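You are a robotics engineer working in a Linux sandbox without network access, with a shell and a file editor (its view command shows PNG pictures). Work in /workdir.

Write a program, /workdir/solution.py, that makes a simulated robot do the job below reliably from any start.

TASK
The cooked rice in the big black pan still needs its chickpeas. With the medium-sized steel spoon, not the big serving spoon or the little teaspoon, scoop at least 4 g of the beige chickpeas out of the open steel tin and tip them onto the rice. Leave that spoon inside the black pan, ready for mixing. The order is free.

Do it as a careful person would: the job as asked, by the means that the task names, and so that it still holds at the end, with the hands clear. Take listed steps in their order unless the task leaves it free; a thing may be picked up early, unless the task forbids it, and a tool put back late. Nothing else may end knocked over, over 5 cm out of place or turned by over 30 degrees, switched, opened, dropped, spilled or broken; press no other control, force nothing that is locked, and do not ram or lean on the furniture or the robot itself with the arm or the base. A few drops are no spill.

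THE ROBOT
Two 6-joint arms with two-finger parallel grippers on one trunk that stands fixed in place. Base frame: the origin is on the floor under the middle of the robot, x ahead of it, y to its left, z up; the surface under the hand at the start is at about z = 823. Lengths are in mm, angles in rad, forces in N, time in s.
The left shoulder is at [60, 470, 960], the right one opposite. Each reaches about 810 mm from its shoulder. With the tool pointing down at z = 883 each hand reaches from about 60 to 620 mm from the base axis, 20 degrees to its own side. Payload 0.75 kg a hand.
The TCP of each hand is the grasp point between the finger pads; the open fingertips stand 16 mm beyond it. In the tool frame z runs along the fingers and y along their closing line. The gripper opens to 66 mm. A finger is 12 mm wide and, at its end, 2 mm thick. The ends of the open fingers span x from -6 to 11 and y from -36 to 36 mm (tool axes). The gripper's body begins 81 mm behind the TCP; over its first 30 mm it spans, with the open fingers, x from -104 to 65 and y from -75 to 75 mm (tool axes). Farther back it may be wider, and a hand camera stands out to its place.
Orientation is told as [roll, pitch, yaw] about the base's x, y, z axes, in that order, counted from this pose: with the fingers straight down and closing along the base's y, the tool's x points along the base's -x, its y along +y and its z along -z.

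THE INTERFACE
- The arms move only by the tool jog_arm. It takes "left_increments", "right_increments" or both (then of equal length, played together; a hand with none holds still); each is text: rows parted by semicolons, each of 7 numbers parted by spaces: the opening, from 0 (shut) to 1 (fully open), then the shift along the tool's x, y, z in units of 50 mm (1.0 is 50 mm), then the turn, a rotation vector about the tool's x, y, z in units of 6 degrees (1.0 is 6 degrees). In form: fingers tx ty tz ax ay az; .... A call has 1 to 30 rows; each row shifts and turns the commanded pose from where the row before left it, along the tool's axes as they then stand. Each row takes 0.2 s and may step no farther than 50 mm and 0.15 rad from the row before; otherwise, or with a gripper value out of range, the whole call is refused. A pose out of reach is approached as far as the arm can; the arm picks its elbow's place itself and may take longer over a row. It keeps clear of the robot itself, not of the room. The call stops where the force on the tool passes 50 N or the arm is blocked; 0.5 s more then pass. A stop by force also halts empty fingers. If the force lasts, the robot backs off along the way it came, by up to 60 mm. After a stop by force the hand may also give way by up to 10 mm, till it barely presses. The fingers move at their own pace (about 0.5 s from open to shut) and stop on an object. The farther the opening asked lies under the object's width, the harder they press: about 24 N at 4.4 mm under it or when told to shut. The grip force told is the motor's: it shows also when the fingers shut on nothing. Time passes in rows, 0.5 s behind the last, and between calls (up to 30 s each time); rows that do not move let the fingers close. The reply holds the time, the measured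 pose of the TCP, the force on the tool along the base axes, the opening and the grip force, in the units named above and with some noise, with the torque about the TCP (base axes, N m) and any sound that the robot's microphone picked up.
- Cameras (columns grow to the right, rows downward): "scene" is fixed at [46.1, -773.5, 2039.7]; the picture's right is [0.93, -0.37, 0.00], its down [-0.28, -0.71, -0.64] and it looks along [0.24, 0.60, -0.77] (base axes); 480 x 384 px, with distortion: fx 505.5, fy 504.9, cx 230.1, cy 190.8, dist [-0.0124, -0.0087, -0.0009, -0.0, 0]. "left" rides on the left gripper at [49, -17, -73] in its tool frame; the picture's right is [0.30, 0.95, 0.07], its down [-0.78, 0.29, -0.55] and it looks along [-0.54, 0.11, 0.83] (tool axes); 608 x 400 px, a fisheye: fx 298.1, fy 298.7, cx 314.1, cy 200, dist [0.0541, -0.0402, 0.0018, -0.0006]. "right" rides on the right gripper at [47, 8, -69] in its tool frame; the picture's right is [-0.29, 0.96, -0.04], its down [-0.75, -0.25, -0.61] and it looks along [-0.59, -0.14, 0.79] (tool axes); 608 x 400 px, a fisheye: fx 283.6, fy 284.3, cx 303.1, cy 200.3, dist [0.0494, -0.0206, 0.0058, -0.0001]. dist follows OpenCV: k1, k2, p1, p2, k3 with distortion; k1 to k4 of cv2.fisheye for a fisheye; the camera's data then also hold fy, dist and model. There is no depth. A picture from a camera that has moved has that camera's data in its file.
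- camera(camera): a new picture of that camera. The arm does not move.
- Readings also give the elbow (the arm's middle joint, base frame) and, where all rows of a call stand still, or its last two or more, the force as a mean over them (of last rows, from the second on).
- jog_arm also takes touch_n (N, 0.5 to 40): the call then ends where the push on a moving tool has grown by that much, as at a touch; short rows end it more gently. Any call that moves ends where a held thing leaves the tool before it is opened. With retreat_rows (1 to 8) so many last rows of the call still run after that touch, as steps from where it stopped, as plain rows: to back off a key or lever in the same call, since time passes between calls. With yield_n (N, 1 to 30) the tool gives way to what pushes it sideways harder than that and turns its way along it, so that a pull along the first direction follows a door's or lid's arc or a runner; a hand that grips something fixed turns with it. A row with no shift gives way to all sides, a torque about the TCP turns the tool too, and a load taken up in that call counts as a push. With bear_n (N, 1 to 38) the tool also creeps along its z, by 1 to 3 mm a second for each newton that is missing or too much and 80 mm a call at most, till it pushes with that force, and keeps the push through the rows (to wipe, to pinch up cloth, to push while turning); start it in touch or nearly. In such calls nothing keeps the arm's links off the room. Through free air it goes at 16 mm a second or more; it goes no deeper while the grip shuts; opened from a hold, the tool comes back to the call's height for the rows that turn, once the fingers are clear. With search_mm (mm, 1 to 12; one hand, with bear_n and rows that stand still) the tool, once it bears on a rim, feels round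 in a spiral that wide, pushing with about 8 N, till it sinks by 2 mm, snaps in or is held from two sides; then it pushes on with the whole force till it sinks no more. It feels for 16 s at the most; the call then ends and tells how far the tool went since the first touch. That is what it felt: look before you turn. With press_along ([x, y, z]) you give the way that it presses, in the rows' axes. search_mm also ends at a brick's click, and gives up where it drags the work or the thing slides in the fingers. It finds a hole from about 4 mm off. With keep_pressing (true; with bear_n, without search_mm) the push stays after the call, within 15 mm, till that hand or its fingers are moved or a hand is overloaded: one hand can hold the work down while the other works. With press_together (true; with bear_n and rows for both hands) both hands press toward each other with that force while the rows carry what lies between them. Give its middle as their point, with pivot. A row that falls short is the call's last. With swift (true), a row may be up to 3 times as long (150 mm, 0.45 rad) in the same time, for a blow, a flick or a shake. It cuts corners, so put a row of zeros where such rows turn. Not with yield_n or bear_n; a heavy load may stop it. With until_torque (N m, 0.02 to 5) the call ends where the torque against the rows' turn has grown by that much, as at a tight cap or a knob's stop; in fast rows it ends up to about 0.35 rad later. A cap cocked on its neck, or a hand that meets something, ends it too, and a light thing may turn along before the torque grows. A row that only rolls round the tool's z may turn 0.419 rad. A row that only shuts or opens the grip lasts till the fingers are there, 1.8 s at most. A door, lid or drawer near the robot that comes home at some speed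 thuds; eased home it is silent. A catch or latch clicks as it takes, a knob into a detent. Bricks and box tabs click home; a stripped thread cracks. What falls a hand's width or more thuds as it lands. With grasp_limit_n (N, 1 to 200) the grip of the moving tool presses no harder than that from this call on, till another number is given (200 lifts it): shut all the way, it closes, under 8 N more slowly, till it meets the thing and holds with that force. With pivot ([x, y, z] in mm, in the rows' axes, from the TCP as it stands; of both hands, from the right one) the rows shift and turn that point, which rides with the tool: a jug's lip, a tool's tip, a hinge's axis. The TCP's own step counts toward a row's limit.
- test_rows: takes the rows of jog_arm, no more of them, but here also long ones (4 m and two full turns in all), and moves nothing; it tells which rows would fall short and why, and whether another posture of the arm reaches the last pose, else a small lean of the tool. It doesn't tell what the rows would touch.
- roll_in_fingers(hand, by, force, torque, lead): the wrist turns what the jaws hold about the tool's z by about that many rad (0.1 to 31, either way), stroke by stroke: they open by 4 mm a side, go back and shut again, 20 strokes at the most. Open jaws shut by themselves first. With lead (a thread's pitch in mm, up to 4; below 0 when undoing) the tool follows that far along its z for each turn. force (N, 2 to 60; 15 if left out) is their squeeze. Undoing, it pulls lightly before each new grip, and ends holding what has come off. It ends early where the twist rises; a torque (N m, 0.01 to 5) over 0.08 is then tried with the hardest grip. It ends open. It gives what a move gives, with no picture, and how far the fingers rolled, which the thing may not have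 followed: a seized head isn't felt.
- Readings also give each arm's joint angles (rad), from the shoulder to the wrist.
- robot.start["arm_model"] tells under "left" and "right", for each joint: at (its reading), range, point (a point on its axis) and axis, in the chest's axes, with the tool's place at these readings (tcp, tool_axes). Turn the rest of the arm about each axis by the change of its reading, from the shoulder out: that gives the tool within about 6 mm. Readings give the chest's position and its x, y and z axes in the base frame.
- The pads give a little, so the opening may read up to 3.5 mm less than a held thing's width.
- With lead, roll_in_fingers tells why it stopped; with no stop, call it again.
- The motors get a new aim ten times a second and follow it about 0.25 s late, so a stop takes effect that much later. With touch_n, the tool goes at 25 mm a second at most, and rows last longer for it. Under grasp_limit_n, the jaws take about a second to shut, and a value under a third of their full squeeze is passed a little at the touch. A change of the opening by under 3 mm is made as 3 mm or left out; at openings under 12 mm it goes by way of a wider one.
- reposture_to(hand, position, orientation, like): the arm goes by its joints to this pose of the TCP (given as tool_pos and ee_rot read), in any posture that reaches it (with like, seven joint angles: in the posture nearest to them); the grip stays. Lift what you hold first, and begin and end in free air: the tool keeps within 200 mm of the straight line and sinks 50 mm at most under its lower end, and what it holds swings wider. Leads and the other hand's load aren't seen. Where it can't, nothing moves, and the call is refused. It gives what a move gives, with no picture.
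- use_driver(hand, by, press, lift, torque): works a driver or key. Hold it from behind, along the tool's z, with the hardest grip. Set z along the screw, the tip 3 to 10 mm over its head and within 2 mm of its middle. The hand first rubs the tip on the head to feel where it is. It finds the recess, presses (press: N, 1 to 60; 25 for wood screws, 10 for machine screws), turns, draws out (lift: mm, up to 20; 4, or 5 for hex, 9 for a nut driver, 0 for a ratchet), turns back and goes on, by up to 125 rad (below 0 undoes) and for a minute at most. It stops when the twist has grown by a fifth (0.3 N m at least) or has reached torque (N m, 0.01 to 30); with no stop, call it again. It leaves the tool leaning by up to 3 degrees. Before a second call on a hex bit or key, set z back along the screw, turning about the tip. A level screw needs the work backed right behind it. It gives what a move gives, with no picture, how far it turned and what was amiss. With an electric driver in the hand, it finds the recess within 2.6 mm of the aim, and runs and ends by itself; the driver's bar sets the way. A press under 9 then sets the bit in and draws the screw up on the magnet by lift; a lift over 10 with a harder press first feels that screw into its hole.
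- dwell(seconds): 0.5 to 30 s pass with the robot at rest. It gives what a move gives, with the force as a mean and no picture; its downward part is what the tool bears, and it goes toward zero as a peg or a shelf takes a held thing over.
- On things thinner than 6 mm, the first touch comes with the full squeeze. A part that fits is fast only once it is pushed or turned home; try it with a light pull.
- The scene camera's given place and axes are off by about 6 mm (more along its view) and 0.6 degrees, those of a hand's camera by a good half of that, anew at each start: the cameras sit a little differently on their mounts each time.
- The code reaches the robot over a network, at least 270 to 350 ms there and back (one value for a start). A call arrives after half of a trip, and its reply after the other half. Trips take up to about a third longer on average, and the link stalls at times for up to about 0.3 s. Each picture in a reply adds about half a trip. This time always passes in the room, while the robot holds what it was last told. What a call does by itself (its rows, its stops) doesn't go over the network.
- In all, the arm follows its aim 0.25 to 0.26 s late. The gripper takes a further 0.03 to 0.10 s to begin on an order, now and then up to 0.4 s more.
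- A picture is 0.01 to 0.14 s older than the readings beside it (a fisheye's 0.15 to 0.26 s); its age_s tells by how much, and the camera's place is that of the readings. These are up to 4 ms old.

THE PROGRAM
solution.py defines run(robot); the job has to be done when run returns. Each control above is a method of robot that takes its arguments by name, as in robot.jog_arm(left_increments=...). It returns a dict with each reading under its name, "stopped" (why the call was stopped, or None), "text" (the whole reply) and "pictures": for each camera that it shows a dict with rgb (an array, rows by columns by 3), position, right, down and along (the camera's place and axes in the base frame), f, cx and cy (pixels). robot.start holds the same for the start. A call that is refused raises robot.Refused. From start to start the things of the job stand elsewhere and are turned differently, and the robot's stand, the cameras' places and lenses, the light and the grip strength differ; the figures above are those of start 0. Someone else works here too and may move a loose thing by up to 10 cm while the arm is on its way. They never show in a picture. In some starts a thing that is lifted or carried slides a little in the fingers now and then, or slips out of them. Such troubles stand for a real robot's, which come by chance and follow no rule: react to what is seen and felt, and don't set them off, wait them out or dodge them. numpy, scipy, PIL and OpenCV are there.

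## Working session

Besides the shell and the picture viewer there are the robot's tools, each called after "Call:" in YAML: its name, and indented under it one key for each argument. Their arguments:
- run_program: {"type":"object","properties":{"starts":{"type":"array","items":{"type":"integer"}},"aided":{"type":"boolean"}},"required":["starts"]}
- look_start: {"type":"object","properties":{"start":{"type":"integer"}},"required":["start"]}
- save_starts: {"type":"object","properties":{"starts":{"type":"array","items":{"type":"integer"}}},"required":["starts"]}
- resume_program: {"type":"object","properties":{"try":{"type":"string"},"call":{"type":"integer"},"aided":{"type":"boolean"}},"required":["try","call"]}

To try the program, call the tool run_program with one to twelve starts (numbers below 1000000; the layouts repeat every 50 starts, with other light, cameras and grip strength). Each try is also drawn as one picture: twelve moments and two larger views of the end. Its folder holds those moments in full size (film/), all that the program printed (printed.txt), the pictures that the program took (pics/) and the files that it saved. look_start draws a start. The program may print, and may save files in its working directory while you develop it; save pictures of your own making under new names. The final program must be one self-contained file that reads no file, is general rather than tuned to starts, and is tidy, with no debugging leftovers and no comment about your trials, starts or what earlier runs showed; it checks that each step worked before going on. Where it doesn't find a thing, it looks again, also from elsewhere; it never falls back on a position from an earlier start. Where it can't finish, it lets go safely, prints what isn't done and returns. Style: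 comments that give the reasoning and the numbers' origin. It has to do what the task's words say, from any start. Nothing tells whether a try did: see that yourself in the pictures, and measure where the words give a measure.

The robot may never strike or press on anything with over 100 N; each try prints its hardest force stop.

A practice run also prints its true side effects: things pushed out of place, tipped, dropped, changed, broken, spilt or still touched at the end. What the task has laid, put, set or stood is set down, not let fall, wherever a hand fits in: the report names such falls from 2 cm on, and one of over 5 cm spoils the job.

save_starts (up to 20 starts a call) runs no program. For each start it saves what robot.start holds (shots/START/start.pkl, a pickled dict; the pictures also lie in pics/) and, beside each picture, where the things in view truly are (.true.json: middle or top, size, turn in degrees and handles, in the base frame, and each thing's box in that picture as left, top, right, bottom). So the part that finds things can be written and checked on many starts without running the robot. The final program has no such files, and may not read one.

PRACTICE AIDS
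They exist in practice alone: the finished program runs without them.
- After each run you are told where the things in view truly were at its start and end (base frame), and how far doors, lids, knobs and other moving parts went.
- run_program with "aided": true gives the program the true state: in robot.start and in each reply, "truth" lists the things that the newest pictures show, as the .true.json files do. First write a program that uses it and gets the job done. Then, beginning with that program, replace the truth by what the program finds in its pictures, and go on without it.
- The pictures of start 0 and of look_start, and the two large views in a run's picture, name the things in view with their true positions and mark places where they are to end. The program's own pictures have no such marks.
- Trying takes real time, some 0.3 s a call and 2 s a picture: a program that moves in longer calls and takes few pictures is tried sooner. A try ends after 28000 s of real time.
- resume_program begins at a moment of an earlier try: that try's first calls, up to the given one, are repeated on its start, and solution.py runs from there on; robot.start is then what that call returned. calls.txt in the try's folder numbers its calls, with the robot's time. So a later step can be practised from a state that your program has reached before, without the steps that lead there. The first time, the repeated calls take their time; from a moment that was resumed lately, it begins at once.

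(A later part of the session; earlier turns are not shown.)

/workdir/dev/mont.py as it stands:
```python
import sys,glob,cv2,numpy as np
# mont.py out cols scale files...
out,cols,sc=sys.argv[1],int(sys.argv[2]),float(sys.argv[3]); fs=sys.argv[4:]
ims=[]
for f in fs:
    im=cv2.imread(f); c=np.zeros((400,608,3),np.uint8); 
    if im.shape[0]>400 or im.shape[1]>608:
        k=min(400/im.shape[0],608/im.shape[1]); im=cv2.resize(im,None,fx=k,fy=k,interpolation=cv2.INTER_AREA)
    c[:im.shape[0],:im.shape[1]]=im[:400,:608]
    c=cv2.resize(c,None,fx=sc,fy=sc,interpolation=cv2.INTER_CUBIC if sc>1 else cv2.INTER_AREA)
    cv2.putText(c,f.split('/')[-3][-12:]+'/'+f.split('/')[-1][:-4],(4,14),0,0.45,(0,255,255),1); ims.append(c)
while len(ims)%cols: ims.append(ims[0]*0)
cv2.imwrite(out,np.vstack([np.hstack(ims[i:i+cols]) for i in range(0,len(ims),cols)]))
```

Call:
run_program:
  starts: [7,10]
  aided: true

```text
start 7: the program ran to its end; ended at 100 s after 57 calls; force stops 0; side effects: dessert spoon is still touched; picture: runs/011_start7/film.png
truly, at the start (base frame, mm): spoon middle [288.0, -262.0, 827.0], turned -74.0 degrees; chickpea tin middle [365.0, -106.0, 869.0], turned 11.0 degrees; black cooking pan middle [442.0, 190.0, 875.0], turned -78.0 degrees; steel tumbler middle [467.0, -134.0, 865.0], turned -98.0 degrees; steel tumbler middle [600.0, -220.0, 865.0], turned -47.0 degrees
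truly, at the end (base frame, mm): spoon middle [388.0, -138.0, 1116.0], turned 19.0 degrees; chickpea tin middle [365.0, -106.0, 869.0], turned 11.0 degrees; black cooking pan middle [442.0, 190.0, 875.0], turned -78.0 degrees; steel tumbler middle [467.0, -134.0, 865.0], turned -98.0 degrees; steel tumbler middle [600.0, -220.0, 865.0], turned -47.0 degrees
re t 52.2 aim [ 391.82 -125.9  1090.15] err [ 2.18 -1.5  -7.35] rerr [0.51 0.52 0.12] qerr [ 0. 14. -6.  1. -2. -4.] F [ 16.9 -18.3  -3. ] op 45.8
    REL centred left centre [-22.9    3.57 -11.19] handle [  3.16   2.66 -11.42] 3.0 86 op 45.8 0.0
grip 53.5 2.8 33.2 [ 10.8 -12.2   0.2]
    REL both left centre [-24.32   4.67 -11.53] handle [  2.32   4.66 -10.82] 3.0 85 op 2.8 33.2
    REL both right centre [ 15.32 -11.87  13.77] handle [ 41.93 -12.02  12.34] 3.0 85 op 2.8 32.7
grip 55.3 45.8 0.0 [-1.9 -1.8  2.8]
    REL alone left centre [-24.12   4.47 -11.63] handle [  2.52   4.41 -10.91] 3.0 85 op 2.8 32.8
back t 57.2 aim [ 421.5 -208.9 1054.2] err [ 0.1  1.3 -8. ] rerr [-0.73  0.98  0.27] qerr [ 3. 15.  0. -9. -3.  4.] F [16.6  5.4 -5.2] op 45.8
swing t 66.5 aim [ 311.24 -118.43 1201.68] err [-3.14  1.53 -6.28] rerr [-0.52  0.74 -0.05] qerr [ 6.  1. 17.  5.  0.  9.] F [ 1.4 -0.1 -8.2] op 45.8
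in t 70.2 aim [ 369.41 -118.43 1132.55] err [-0.61  1.43 -5.45] rerr [-0.23  0.57 -0.62] qerr [ 1. 10.  2.  2.  2. 12.] F [0.6 3.4 7.8] op 45.8
    REL in right centre [-2.6   6.62 68.32] handle [-2.35  6.55 41.69] 2.0 84 op 45.8 0.1
grip 77.3 12.4 1.7 [-0.4  3.9  6.2]
    REL probe right centre [-2.67 -1.83 67.16] handle [-2.52 -1.61 40.54] 2.0 84 op 12.4 1.7
OFF 0.20000000000000018
grip 78.6 46.4 0.0 [-3.6 -4.3 -0.6]
roll t 83.1 aim [ 369.87 -118.7  1125.04] err [ 0.93 -0.   -3.34] rerr [-0.52  0.33  0.27] qerr [ -4.   3.   4.   4.  -2. -10.] F [ 3.7  8.9 -0.5] op 46.4
    REL rolled right centre [ 4.03  4.03 62.46] handle [ 3.03  3.9  36.41] 2.0 84 op 46.4 0.1
grip 85.5 1.8 32.9 [ 1.4  7.2 -0.4]
    REL both right centre [ 3.58  2.91 62.65] handle [ 4.03  0.09 36.83] 13.0 95 op 1.8 32.9
grip 87.3 46.2 0.1 [ 3.2 -5.7 -2.7]
    REL alone right centre [ 3.45  2.82 63.02] handle [ 3.85 -0.18 37.22] 12.0 96 op 1.6 33.3
back t 89.4 aim [ 391.2  -27.3 1089.3] err [2.9 1.2 2. ] rerr [-0.34  0.12  0.77] qerr [  2.  -3.   2. -13.  -5.   6.] F [ 13.9 -12.5  -1.8] op 46.2
swing t 95.3 aim [ 330. -160. 1120.] err [-1.3  0.8  0.8] rerr [-0.1  -0.06  0.29] qerr [ 4.  1. -4. -0.  5. -3.] F [ 7.2 15.5  8.4] op 1.6
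    INHAND th 94.7 tip [ 20.18   8.01 157.29] tail [  2.92  -6.71 -29.6 ] x-60 [ 5.79 -2.77  4.05] grip 33.0 1.6
swing t 99.0 aim [ 330. -160. 1120.] err [-0.8 -0.5  2.5] rerr [ 0.59  0.72 -0.1 ] qerr [  2.  -7.  -7.  23.  -4. -12.] F [ 4.5 14.5  1.5] op 1.6
    INHAND th 92.1 tip [  4.18   3.71 156.27] tail [ -2.49  -7.65 -31.54] x-60 [-1.28 -4.29  2.28] grip 33.3 1.6

start 10: the program ran to its end; ended at 90 s after 57 calls; force stops 0; side effects: none; picture: runs/011_start10/film.png
truly, at the start (base frame, mm): spoon middle [331.0, -268.0, 823.0], turned 17.0 degrees; chickpea tin middle [460.0, -95.0, 864.0], turned -39.0 degrees; black cooking pan middle [421.0, 196.0, 870.0], turned -94.0 degrees; steel tumbler middle [564.0, -176.0, 860.0], turned -70.0 degrees; steel tumbler middle [572.0, -72.0, 860.0], turned -94.0 degrees
truly, at the end (base frame, mm): spoon middle [382.0, -98.0, 823.0], turned 52.0 degrees; chickpea tin middle [466.0, -96.0, 864.0], turned -39.0 degrees; black cooking pan middle [421.0, 196.0, 870.0], turned -94.0 degrees; steel tumbler middle [572.0, -72.0, 860.0], turned -94.0 degrees; steel tumbler middle [564.0, -176.0, 860.0], turned -70.0 degrees
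truly, parts that move: large burner knob turns from 0 (shut) to 180 (open) degrees: 0 at the start, 0 to 0 on the way, 0 at the end; left pot cupboard door turns from 0 (shut) to 108 (open) degrees: 0 at the start, 0 to 0 on the way, 0 at the end
5  1096.18] err [ 1.38 -0.4   0.12] rerr [-0.24  0.12  0.45] qerr [  0.   2.  -1. -11.  -5.   9.] F [ 4.8 -3.7  4.1] op 46.5
    REL centred left centre [-51.12  30.28 -12.11] handle [-30.44  23.33   3.93] 71.0 69 op 46.5 0.1
grip 48.5 0.0 19.6 [0.7 0.9 2.2]
    REL both left centre [-51.38  25.67 -13.21] handle [-32.07  18.3    3.73] 75.0 69 op 0.0 19.6
    REL both right centre [ -7.53 -19.65  19.09] handle [ 11.55 -13.14   1.55] 75.0 69 op 1.5 24.6
grip 49.8 46.6 0.1 [4.6 1.  4.2]
    REL alone left centre [-211.93  169.77  -23.28] handle [-203.37  181.99   -1.23] 55.0 17 op 0.0 19.4
back t 51.6 aim [ 424.2 -209.7 1054.3] err [-1.2  1.1 -8.3] rerr [-0.54  1.27  0.11] qerr [ 3. 12.  9. -4. -4.  1.] F [16.8  4.7 -5.7] op 46.6
swing t 60.6 aim [ 320.93 -115.9  1212.17] err [-1.13  3.8  -4.37] rerr [-0.8   0.79  0.41] qerr [  3.  17. -15.   7.  14.  -8.] F [  2.   -0.9 -10.9] op 46.6
in t 63.9 aim [ 379.1  -115.9  1143.04] err [ 0.1   2.1  -3.14] rerr [-0.    0.51  0.41] qerr [-2.  5.  1. 10. -3. -6.] F [0.9 3.7 8. ] op 46.6
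    REL in right centre [-15.78 177.06 262.84] handle [  5.1  190.37 253.69] 52.0 17 op 46.6 0.2
grip 68.4 0.0 19.2 [2.4 4.6 8. ]
    REL probe right centre [-16.53 174.18 259.41] handle [  4.39 187.53 250.4 ] 52.0 17 op 0.0 19.2
OFF -6.0
grip 69.6 46.2 0.0 [-3.8 -8.9 -4.9]
roll t 74.4 aim [ 387.18 -116.2  1140.19] err [ 0.72  1.2  -2.69] rerr [-0.23 -0.01  0.12] qerr [ 0.  4.  3.  0. -4. -1.] F [ -9.7 -13.9 -10.3] op 46.2
    REL rolled right centre [185.19  18.3  254.17] handle [198.38  -2.67 245.04] 52.0 17 op 46.2 0.1
grip 77.2 0.0 19.4 [-3.2 -3.7  0.6]
    REL both right centre [186.54  16.18 254.45] handle [199.61  -4.84 245.25] 52.0 17 op 0.0 19.4
grip 78.4 46.2 0.0 [-6.7  7.7  0.4]
    REL alone right centre [186.54  16.18 254.45] handle [199.61  -4.84 245.25] 52.0 17 op 0.0 19.8
back t 80.4 aim [ 405.7  -23.6 1093.3] err [ 2.1 -0.9 -1.6] rerr [ 0.22  0.58 -0.03] qerr [  2.   8. -11.   9.   1. -17.] F [ 15.1 -13.9  -2.1] op 46.2
swing t 85.9 aim [ 330. -160. 1120.] err [-0.   0.   1.9] rerr [ 0.37 -0.01 -0.39] qerr [ 1. -1. -4. -0.  3.  7.] F [ 8.5 14.8  8.9] op 0.0
    INHAND th 52.3 tip [-87.64  36.06 353.76] tail [  9.97 146.39 236.53] x-60 [ -7.47 127.34 258.65] grip 19.8 0.0
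swing t 89.4 aim [ 330. -160. 1120.] err [-1.1 -1.   2. ] rerr [0.33 0.26 0.12] qerr [ 0. -9.  0.  9. -2. -7.] F [ 4.7 14.5  1.6] op 0.0
    INHAND th 59.4 tip [-86.56 293.04 203.32] tail [  9.61 274.97  42.48] x-60 [ -7.57 279.52  71.47] grip 19.5 0.0
```

```bash
cd /workdir; for d in $(ls -d runs/* | tail -2); do echo $d; grep -E "REL|OFF|STOP|repost|touch z|INHAND|Err" $d/printed.txt; done; python3 dev/mont.py pics/a.png 5 0.62 $(ls $d/pics/*.png | tail -n +10)
```

```text
runs/011_start10
  STOP stopped in row 10 (right hand): the force on the tool changed by as much as was asked; the commanded pose now lies on the row's line, as far along as the tool got []
touch z 1.1950320033226944
    REL touch right centre [12.06  0.98  8.18] handle [38.02  1.63  9.12] 17.0 0 op 29.8 0.0
    REL grip right centre [11.36 -0.5   8.28] handle [37.61 -0.84  9.22] 17.0 3 op 3.5 24.7
    REL lift right centre [ 9.84 -1.64  8.14] handle [37.05 -1.69  9.01] 16.0 3 op 3.5 24.9
repost 23.9 err [  1.2   0.7 -17. ] qerr [ -3.  32.  20.   2. -11.  -3.] dir [ 1. -1. -1. -1.  1.  1.] []
    REL h1 right centre [ -7.21 -19.36  18.53] handle [ 13.36 -13.18   3.99] 67.0 68 op 1.5 25.0
    REL in left centre [-50.76  36.89  -9.17] handle [-29.96  29.94   5.7 ] 70.0 68 op 65.9 0.0
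    REL probe left centre [-52.4   28.35 -10.9 ] handle [-32.18  20.39   3.89] 75.0 71 op 14.6 1.1
    REL probe right centre [ -7.64 -19.56  18.29] handle [ 12.38 -12.52   2.78] 75.0 71 op 1.5 24.7
OFF 2.3
    REL centred left centre [-51.12  30.28 -12.11] handle [-30.44  23.33   3.93] 71.0 69 op 46.5 0.1
    REL both left centre [-51.38  25.67 -13.21] handle [-32.07  18.3    3.73] 75.0 69 op 0.0 19.6
    REL both right centre [ -7.53 -19.65  19.09] handle [ 11.55 -13.14   1.55] 75.0 69 op 1.5 24.6
    REL alone left centre [-211.93  169.77  -23.28] handle [-203.37  181.99   -1.23] 55.0 17 op 0.0 19.4
    REL in right centre [-15.78 177.06 262.84] handle [  5.1  190.37 253.69] 52.0 17 op 46.6 0.2
    REL probe right centre [-16.53 174.18 259.41] handle [  4.39 187.53 250.4 ] 52.0 17 op 0.0 19.2
OFF -6.0
    REL rolled right centre [185.19  18.3  254.17] handle [198.38  -2.67 245.04] 52.0 17 op 46.2 0.1
    REL both right centre [186.54  16.18 254.45] handle [199.61  -4.84 245.25] 52.0 17 op 0.0 19.4
    REL alone right centre [186.54  16.18 254.45] handle [199.61  -4.84 245.25] 52.0 17 op 0.0 19.8
    INHAND th 52.3 tip [-87.64  36.06 353.76] tail [  9.97 146.39 236.53] x-60 [ -7.47 127.34 258.65] grip 19.8 0.0
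    INHAND th 59.4 tip [-86.56 293.04 203.32] tail [  9.61 274.97  42.48] x-60 [ -7.57 279.52  71.47] grip 19.5 0.0
runs/011_start7
  STOP stopped in row 11 (right hand): the force on the tool changed by as much as was asked; the commanded pose now lies on the row's line, as far along as the tool got []
touch z 0.8101999725327005
    REL touch right centre [12.88 -0.13  8.85] handle [40.07 -0.88  8.96] -74.0 0 op 30.0 0.0
    REL grip right centre [13.51  0.97  7.95] handle [39.73 -0.05  9.06] -74.0 6 op 2.8 33.0
    REL lift right centre [12.57  1.9   8.78] handle [38.53  2.02  8.73] -75.0 5 op 2.8 32.8
repost 26.3 err [  1.2   0.4 -14.5] qerr [ -1.  26.  22.  -2. -13.   3.] dir [-1. -1. -1.  1.  1. -1.] []
    REL h1 right centre [ 15.96 -11.81  13.91] handle [ 42.01 -11.23  12.55] 2.0 86 op 2.8 33.0
    REL in left centre [-28.26  28.    -7.03] handle [-2.2  26.88 -6.09] 3.0 86 op 66.0 0.0
    REL probe left centre [-29.15  20.65  -8.12] handle [-3.67 18.63 -8.13] 3.0 86 op 34.6 1.3
    REL probe right centre [ 15.7  -12.76  13.49] handle [ 41.22 -11.46  13.15] 3.0 86 op 2.8 33.5
OFF 12.3
    REL centred left centre [-22.9    3.57 -11.19] handle [  3.16   2.66 -11.42] 3.0 86 op 45.8 0.0
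    REL both left centre [-24.32   4.67 -11.53] handle [  2.32   4.66 -10.82] 3.0 85 op 2.8 33.2
    REL both right centre [ 15.32 -11.87  13.77] handle [ 41.93 -12.02  12.34] 3.0 85 op 2.8 32.7
    REL alone left centre [-24.12   4.47 -11.63] handle [  2.52   4.41 -10.91] 3.0 85 op 2.8 32.8
    REL in right centre [-2.6   6.62 68.32] handle [-2.35  6.55 41.69] 2.0 84 op 45.8 0.1
    REL probe right centre [-2.67 -1.83 67.16] handle [-2.52 -1.61 40.54] 2.0 84 op 12.4 1.7
OFF 0.20000000000000018
    REL rolled right centre [ 4.03  4.03 62.46] handle [ 3.03  3.9  36.41] 2.0 84 op 46.4 0.1
    REL both right centre [ 3.58  2.91 62.65] handle [ 4.03  0.09 36.83] 13.0 95 op 1.8 32.9
    REL alone right centre [ 3.45  2.82 63.02] handle [ 3.85 -0.18 37.22] 12.0 96 op 1.6 33.3
    INHAND th 94.7 tip [ 20.18   8.01 157.29] tail [  2.92  -6.71 -29.6 ] x-60 [ 5.79 -2.77  4.05] grip 33.0 1.6
    INHAND th 92.1 tip [  4.18   3.71 156.27] tail [ -2.49  -7.65 -31.54] x-60 [-1.28 -4.29  2.28] grip 33.3 1.6
```

View /workdir/pics/a.png

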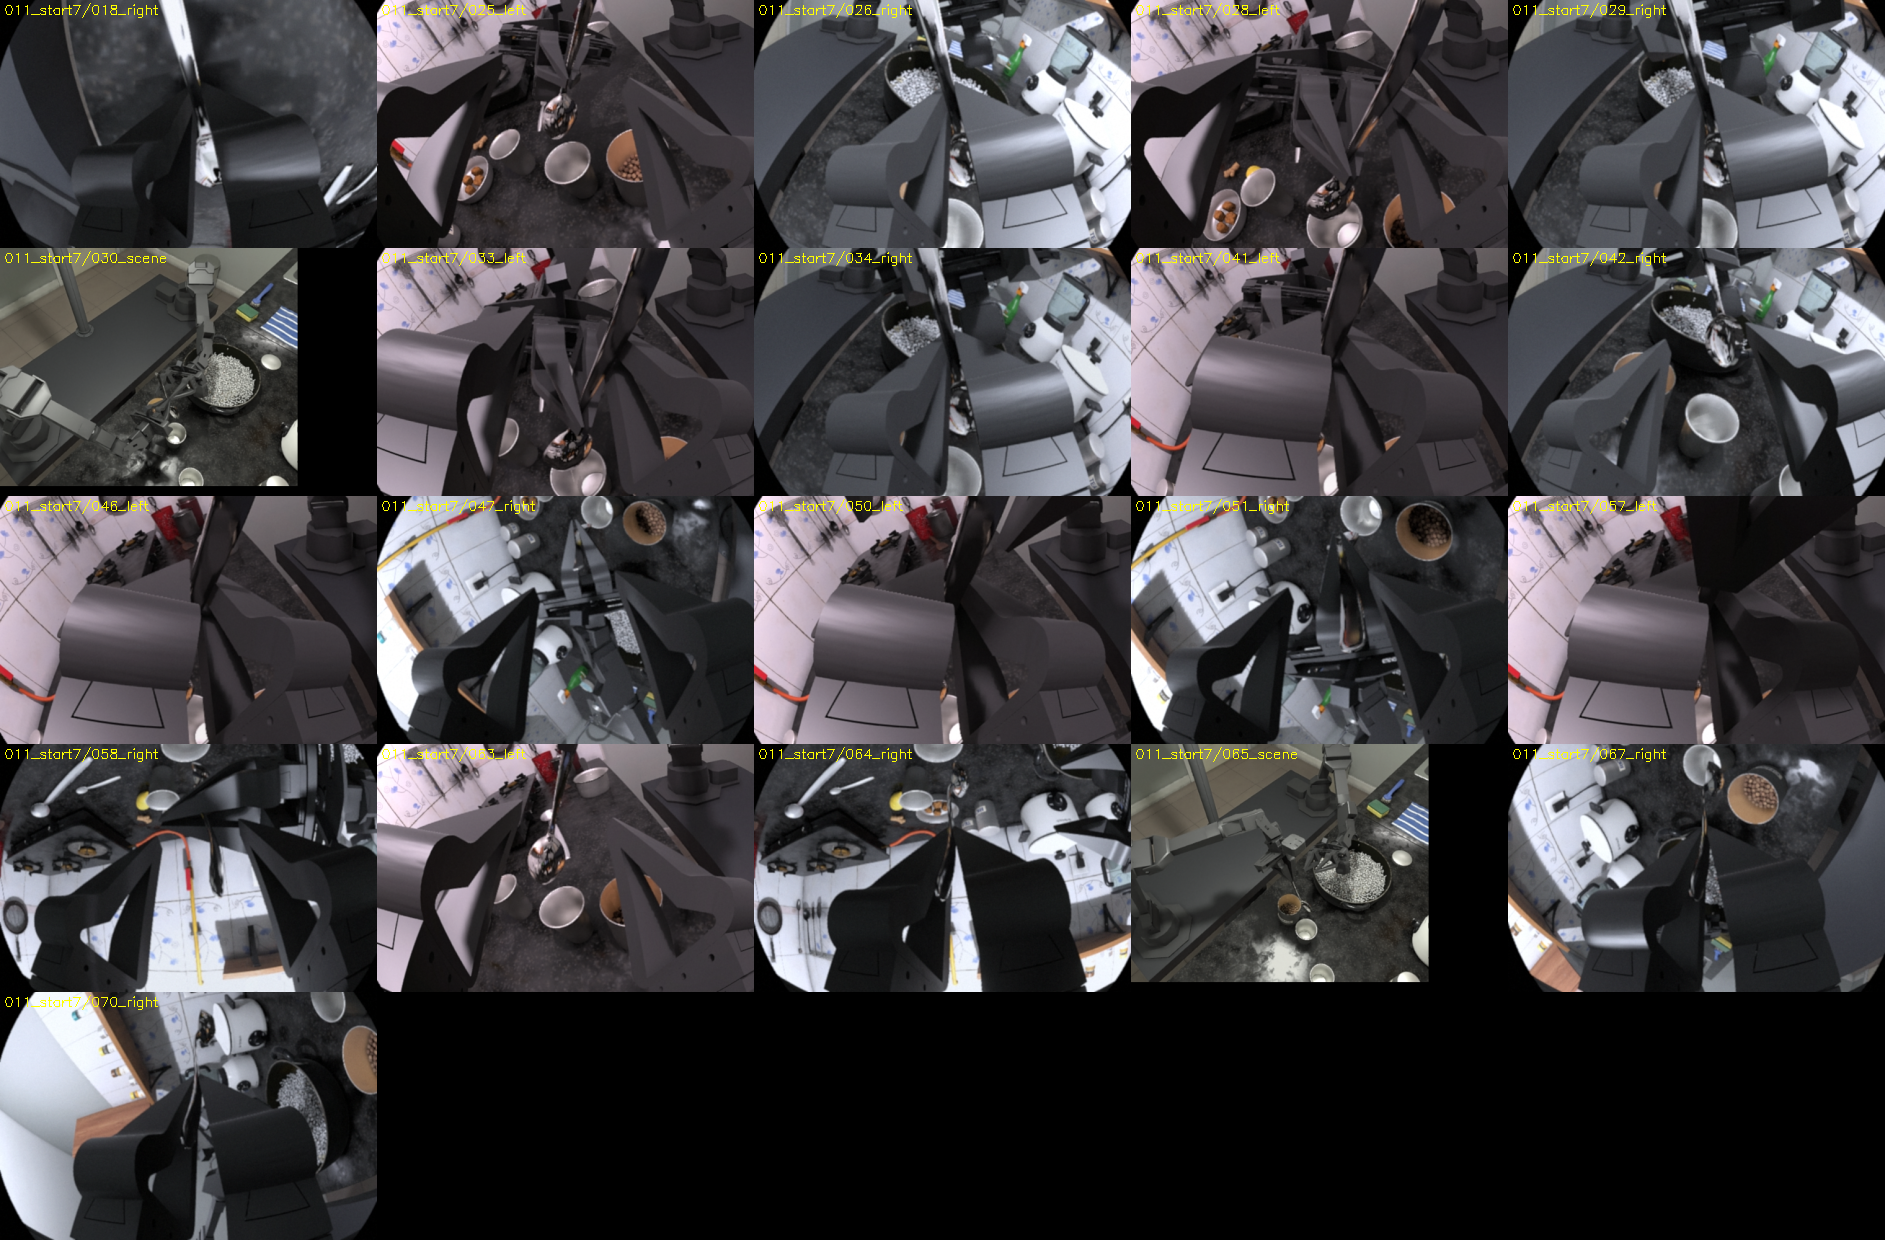

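```bash
cd /workdir && ls -la . dev runs shots | head -120 && cat dev/base0.py
```

```text
.:
total 48
drwxr-xr-x  7 agent agent  4096 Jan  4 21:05 .
drwxr-xr-x 22 root  root   4096 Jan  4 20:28 ..
drwxr-xr-x  2 agent agent  4096 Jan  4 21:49 dev
drwxr-xr-x  2 agent agent  4096 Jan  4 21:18 pics
drwxr-xr-x 12 agent agent  4096 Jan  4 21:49 runs
drwxr-xr-x 42 agent agent  4096 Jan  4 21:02 shots
-rw-r--r--  1 agent agent 12824 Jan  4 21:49 solution.py
drwxr-xr-x  3 agent agent  4096 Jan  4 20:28 start0
-rw-r--r--  1 agent agent   859 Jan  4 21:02 tab.py

dev:
total 52
drwxr-xr-x 2 agent agent 4096 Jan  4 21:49 .
drwxr-xr-x 7 agent agent 4096 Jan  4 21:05 ..
-rw-r--r-- 1 agent agent 5123 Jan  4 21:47 base0.py
-rw-r--r-- 1 agent agent 5127 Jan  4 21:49 base1.py
-rw-r--r-- 1 agent agent 1327 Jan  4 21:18 e1.py
-rw-r--r-- 1 agent agent 1438 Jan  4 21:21 e2.py
-rw-r--r-- 1 agent agent 1183 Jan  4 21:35 e3.py
-rw-r--r-- 1 agent agent 1077 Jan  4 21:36 e4.py
-rw-r--r-- 1 agent agent 2574 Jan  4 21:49 e5.py
-rw-r--r-- 1 agent agent  755 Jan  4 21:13 mont.py
-rw-r--r-- 1 agent agent  715 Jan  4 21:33 side.py

runs:
total 48
drwxr-xr-x 12 agent agent 4096 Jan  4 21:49 .
drwxr-xr-x  7 agent agent 4096 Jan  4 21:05 ..
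drwxr-xr-x  4 agent agent 4096 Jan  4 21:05 003_start0
drwxr-xr-x  4 agent agent 4096 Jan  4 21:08 004_start25
drwxr-xr-x  4 agent agent 4096 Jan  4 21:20 005_start25
drwxr-xr-x  4 agent agent 4096 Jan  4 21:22 006_start25
drwxr-xr-x  4 agent agent 4096 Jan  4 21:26 007_start25
drwxr-xr-x  4 agent agent 4096 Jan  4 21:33 008_start25
drwxr-xr-x  4 agent agent 4096 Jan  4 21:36 009_start25
drwxr-xr-x  4 agent agent 4096 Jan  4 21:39 010_start25
drwxr-xr-x  4 agent agent 4096 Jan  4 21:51 011_start10
drwxr-xr-x  4 agent agent 4096 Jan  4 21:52 011_start7

shots:
total 168
drwxr-xr-x 42 agent agent 4096 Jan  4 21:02 .
drwxr-xr-x  7 agent agent 4096 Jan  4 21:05 ..
drwxr-xr-x  3 agent agent 4096 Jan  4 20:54 0
drwxr-xr-x  3 agent agent 4096 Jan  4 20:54 1
drwxr-xr-x  3 agent agent 4096 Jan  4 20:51 10
drwxr-xr-x  3 agent agent 4096 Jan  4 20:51 11
drwxr-xr-x  3 agent agent 4096 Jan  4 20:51 12
drwxr-xr-x  3 agent agent 4096 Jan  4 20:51 13
drwxr-xr-x  3 agent agent 4096 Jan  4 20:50 14
drwxr-xr-x  3 agent agent 4096 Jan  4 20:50 15
drwxr-xr-x  3 agent agent 4096 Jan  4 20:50 16
drwxr-xr-x  3 agent agent 4096 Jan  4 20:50 17
drwxr-xr-x  3 agent agent 4096 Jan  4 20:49 18
drwxr-xr-x  3 agent agent 4096 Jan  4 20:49 19
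drwxr-xr-x  3 agent agent 4096 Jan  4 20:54 2
drwxr-xr-x  3 agent agent 4096 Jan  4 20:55 20
drwxr-xr-x  3 agent agent 4096 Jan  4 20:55 21
drwxr-xr-x  3 agent agent 4096 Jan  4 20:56 22
drwxr-xr-x  3 agent agent 4096 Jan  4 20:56 23
drwxr-xr-x  3 agent agent 4096 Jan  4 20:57 24
drwxr-xr-x  3 agent agent 4096 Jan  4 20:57 25
drwxr-xr-x  3 agent agent 4096 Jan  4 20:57 26
drwxr-xr-x  3 agent agent 4096 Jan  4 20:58 27
drwxr-xr-x  3 agent agent 4096 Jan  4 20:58 28
drwxr-xr-x  3 agent agent 4096 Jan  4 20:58 29
drwxr-xr-x  3 agent agent 4096 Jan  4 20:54 3
drwxr-xr-x  3 agent agent 4096 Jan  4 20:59 30
drwxr-xr-x  3 agent agent 4096 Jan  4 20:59 31
drwxr-xr-x  3 agent agent 4096 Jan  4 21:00 32
drwxr-xr-x  3 agent agent 4096 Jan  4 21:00 33
drwxr-xr-x  3 agent agent 4096 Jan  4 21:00 34
drwxr-xr-x  3 agent agent 4096 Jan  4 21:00 35
drwxr-xr-x  3 agent agent 4096 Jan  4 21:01 36
drwxr-xr-x  3 agent agent 4096 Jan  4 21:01 37
drwxr-xr-x  3 agent agent 4096 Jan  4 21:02 38
drwxr-xr-x  3 agent agent 4096 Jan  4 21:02 39
drwxr-xr-x  3 agent agent 4096 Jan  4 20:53 4
drwxr-xr-x  3 agent agent 4096 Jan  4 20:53 5
drwxr-xr-x  3 agent agent 4096 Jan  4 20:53 6
drwxr-xr-x  3 agent agent 4096 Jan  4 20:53 7
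drwxr-xr-x  3 agent agent 4096 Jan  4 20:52 8
drwxr-xr-x  3 agent agent 4096 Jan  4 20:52 9
import numpy as np, cv2, pickle, time
from scipy.spatial.transform import Rotation as Rot
R0=np.diag([-1.,1.,-1.])
def rot_of(rpy): return Rot.from_euler('xyz',rpy).as_matrix()@R0
def rpy_of(R): return Rot.from_matrix(R@R0).as_euler('xyz')
def Rz(a): return Rot.from_euler('z',a).as_matrix()
def Ry(a): return Rot.from_euler('y',a).as_matrix()
def Rx(a): return Rot.from_euler('x',a).as_matrix()
D=np.pi/180
np.set_printoptions(precision=2,suppress=True,linewidth=200)
LOG=[]
class Arm:
    def __init__(s,robot,side):
        s.robot=robot; s.side=side; s.take(robot.start); s.cp=s.p.copy(); s.cR=s.R.copy(); s.g=1.0 if s.opening>30 else 0.0
    def take(s,r):
        s.r=r; s.p=np.array(r[s.side+'_tool_pos'],float); s.R=rot_of(r[s.side+'_ee_rot']); s.F=np.array(r[s.side+'_wrist_force']); s.opening=r[s.side+'_opening']; s.q=np.array(r[s.side+'_joint angles'])
    def rows(s,poses,step=30,turn=0.12):
        rows=[]
        for p,R in poses:
            p=np.array(p,float)
            rv=Rot.from_matrix(s.cR.T@R).as_rotvec()
            n=max(1,int(np.ceil(max(np.linalg.norm(p-s.cp)/step,np.linalg.norm(rv)/turn))))
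            d=(p-s.cp)/n
            for i in range(n):
                rows.append([s.g,*(s.cR.T@d/50),*(rv/n/(6*D))])
                s.cp=s.cp+d; s.cR=s.cR@Rot.from_rotvec(rv/n).as_matrix()
        return rows
    def send(s,rows,tag='',**kw):
        for i in range(0,len(rows),30):
            txt=';'.join(' '.join(f'{v:.5f}' for v in r) for r in rows[i:i+30])
            r=s.robot.jog_arm(**{s.side+'_increments':txt},**kw); s.take(r)
            if r['stopped']: break
        print(tag,'t',r['t'],'cmd',s.cp,'err',s.p-s.cp,'rerr',Rot.from_matrix(s.R@s.cR.T).as_rotvec()/D,'F',s.F,'op',s.opening,'stop',r['stopped'],'pics',list(r.get('pictures',{})))
        LOG.append((tag,dict(r),s.cp.copy(),s.cR.copy()))
        return r
    def go(s,p,R,tag='',step=30,turn=0.12,**kw): return s.send(s.rows([(p,R)],step,turn),tag,**kw)
    def grip(s,g,tag='grip',**kw):
        s.g=g; return s.send([[g,0,0,0,0,0,0]]*2,tag,**kw)
def snap(robot,cam,tag=''):
    r=robot.camera(camera=cam); LOG.append((tag,dict(r),None,None)); return r
def truth(r,name):
    T=r['truth']
    if isinstance(T,dict): T=T['things']
    for t in T:
        if t['name']==name: return t
def save(): pickle.dump(LOG,open('log.pkl','wb'))
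L1,L2,L3,OFF=305.9,300.0,199.8,0.1959
RT=np.array([[0,0,1.],[0,1,0],[-1,0,0]])
LIM=np.array([[-3.054,3.054],[-1.815,1.2217],[0.035,3.106],[-3.054,3.054],[-1.8326,2.199],[-3.054,3.054]])
def shoulder(side): return np.array([60,470. if side=='left' else -470.,960.])
def fk(side,q):
    a=q[1]+OFF; b=q[1]+q[2]
    w=shoulder(side)+Rz(q[0])@np.array([L1*np.sin(a)+L2*np.sin(b),0,L1*np.cos(a)+L2*np.cos(b)])
    R=Rz(q[0])@Ry(b-np.pi/2)@Rx(q[3])@Ry(q[4])@Rx(q[5])@RT
    return w+L3*R[:,2],R
def ik(side,p,R):
    w=p-L3*R[:,2]-shoulder(side); q1=np.arctan2(w[1],w[0]); r=np.hypot(w[0],w[1]); d=np.hypot(r,w[2])
    if d>L1+L2-1e-3: return None
    a=np.arctan2(r,w[2])-np.arccos((L1*L1+d*d-L2*L2)/(2*L1*d)); b=a+np.pi-np.arccos((L1*L1+L2*L2-d*d)/(2*L1*L2))
    M=(Rz(q1)@Ry(b-np.pi/2)).T@R@RT.T
    return np.array([q1,a-OFF,b-a+OFF,np.arctan2(M[1,0],-M[2,0]),np.arccos(np.clip(M[0,0],-1,1)),np.arctan2(M[0,1],M[0,2])])
def qread(side,r):
    q=np.array(r[side+'_joint angles'])[[0,1,3,4,5,6]]
    return q*np.array([-1,1,1,-1,1,-1]) if side=='left' else q
class Cam:
    def __init__(s,d):
        s.rgb=d['rgb']; s.p=np.array(d['position'],float); s.R=np.array([d['right'],d['down'],d['along']],float).T
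        u,_,vt=np.linalg.svd(s.R); s.R=u@vt
        s.f=np.array([d['f'],d.get('fy',d['f'])]); s.c=np.array([d['cx'],d['cy']]); s.k=np.array(d['dist'],float); s.fish=d['model']=='fisheye'
    def proj(s,P):
        X=(np.asarray(P,float)-s.p)@s.R; k=s.k
        if s.fish:
            r=np.hypot(X[...,0],X[...,1])+1e-9; t=np.arctan2(r,X[...,2]); t2=t*t
            return X[...,:2]*(t*(1+t2*(k[0]+t2*(k[1]+t2*(k[2]+t2*k[3]))))/r)[...,None]*s.f+s.c
        x=X[...,0]/X[...,2]; y=X[...,1]/X[...,2]; r2=x*x+y*y; g=1+r2*(k[0]+r2*(k[1]+r2*k[4]))
        return np.stack([x*g+2*k[2]*x*y+k[3]*(r2+2*x*x),y*g+k[2]*(r2+2*y*y)+2*k[3]*x*y],-1)*s.f+s.c
    def ray(s,uv):
        m=(np.asarray(uv,float)-s.c)/s.f; k=s.k; rd=np.linalg.norm(m,axis=-1)+1e-9
        if s.fish:
            t=rd.copy()
            for _ in range(12):
                t2=t*t; t=rd/(1+t2*(k[0]+t2*(k[1]+t2*(k[2]+t2*k[3]))))
            v=np.concatenate([m*(np.sin(t)/rd)[...,None],np.cos(t)[...,None]],-1)
        else:
            n=cv2.undistortPoints(m.reshape(-1,1,2),np.eye(3),k).reshape(m.shape); v=np.concatenate([n,np.ones(n.shape[:-1]+(1,))],-1); v/=np.linalg.norm(v,axis=-1,keepdims=True)
        return v@s.R.T
    def onz(s,uv,z):
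        v=s.ray(uv); return s.p+v*((z-s.p[2])/v[...,2])[...,None]
    def warp(s,P,im=None):
        uv=s.proj(P).astype(np.float32); return cv2.remap(s.rgb if im is None else im,uv[...,0],uv[...,1],cv2.INTER_CUBIC)
ik0=ik
def wrap(a): return (a+np.pi)%(2*np.pi)-np.pi
def frame(z,y):
    z=np.array(z,float); y=np.array(y,float); return np.array([np.cross(y,z),y,z]).T
```

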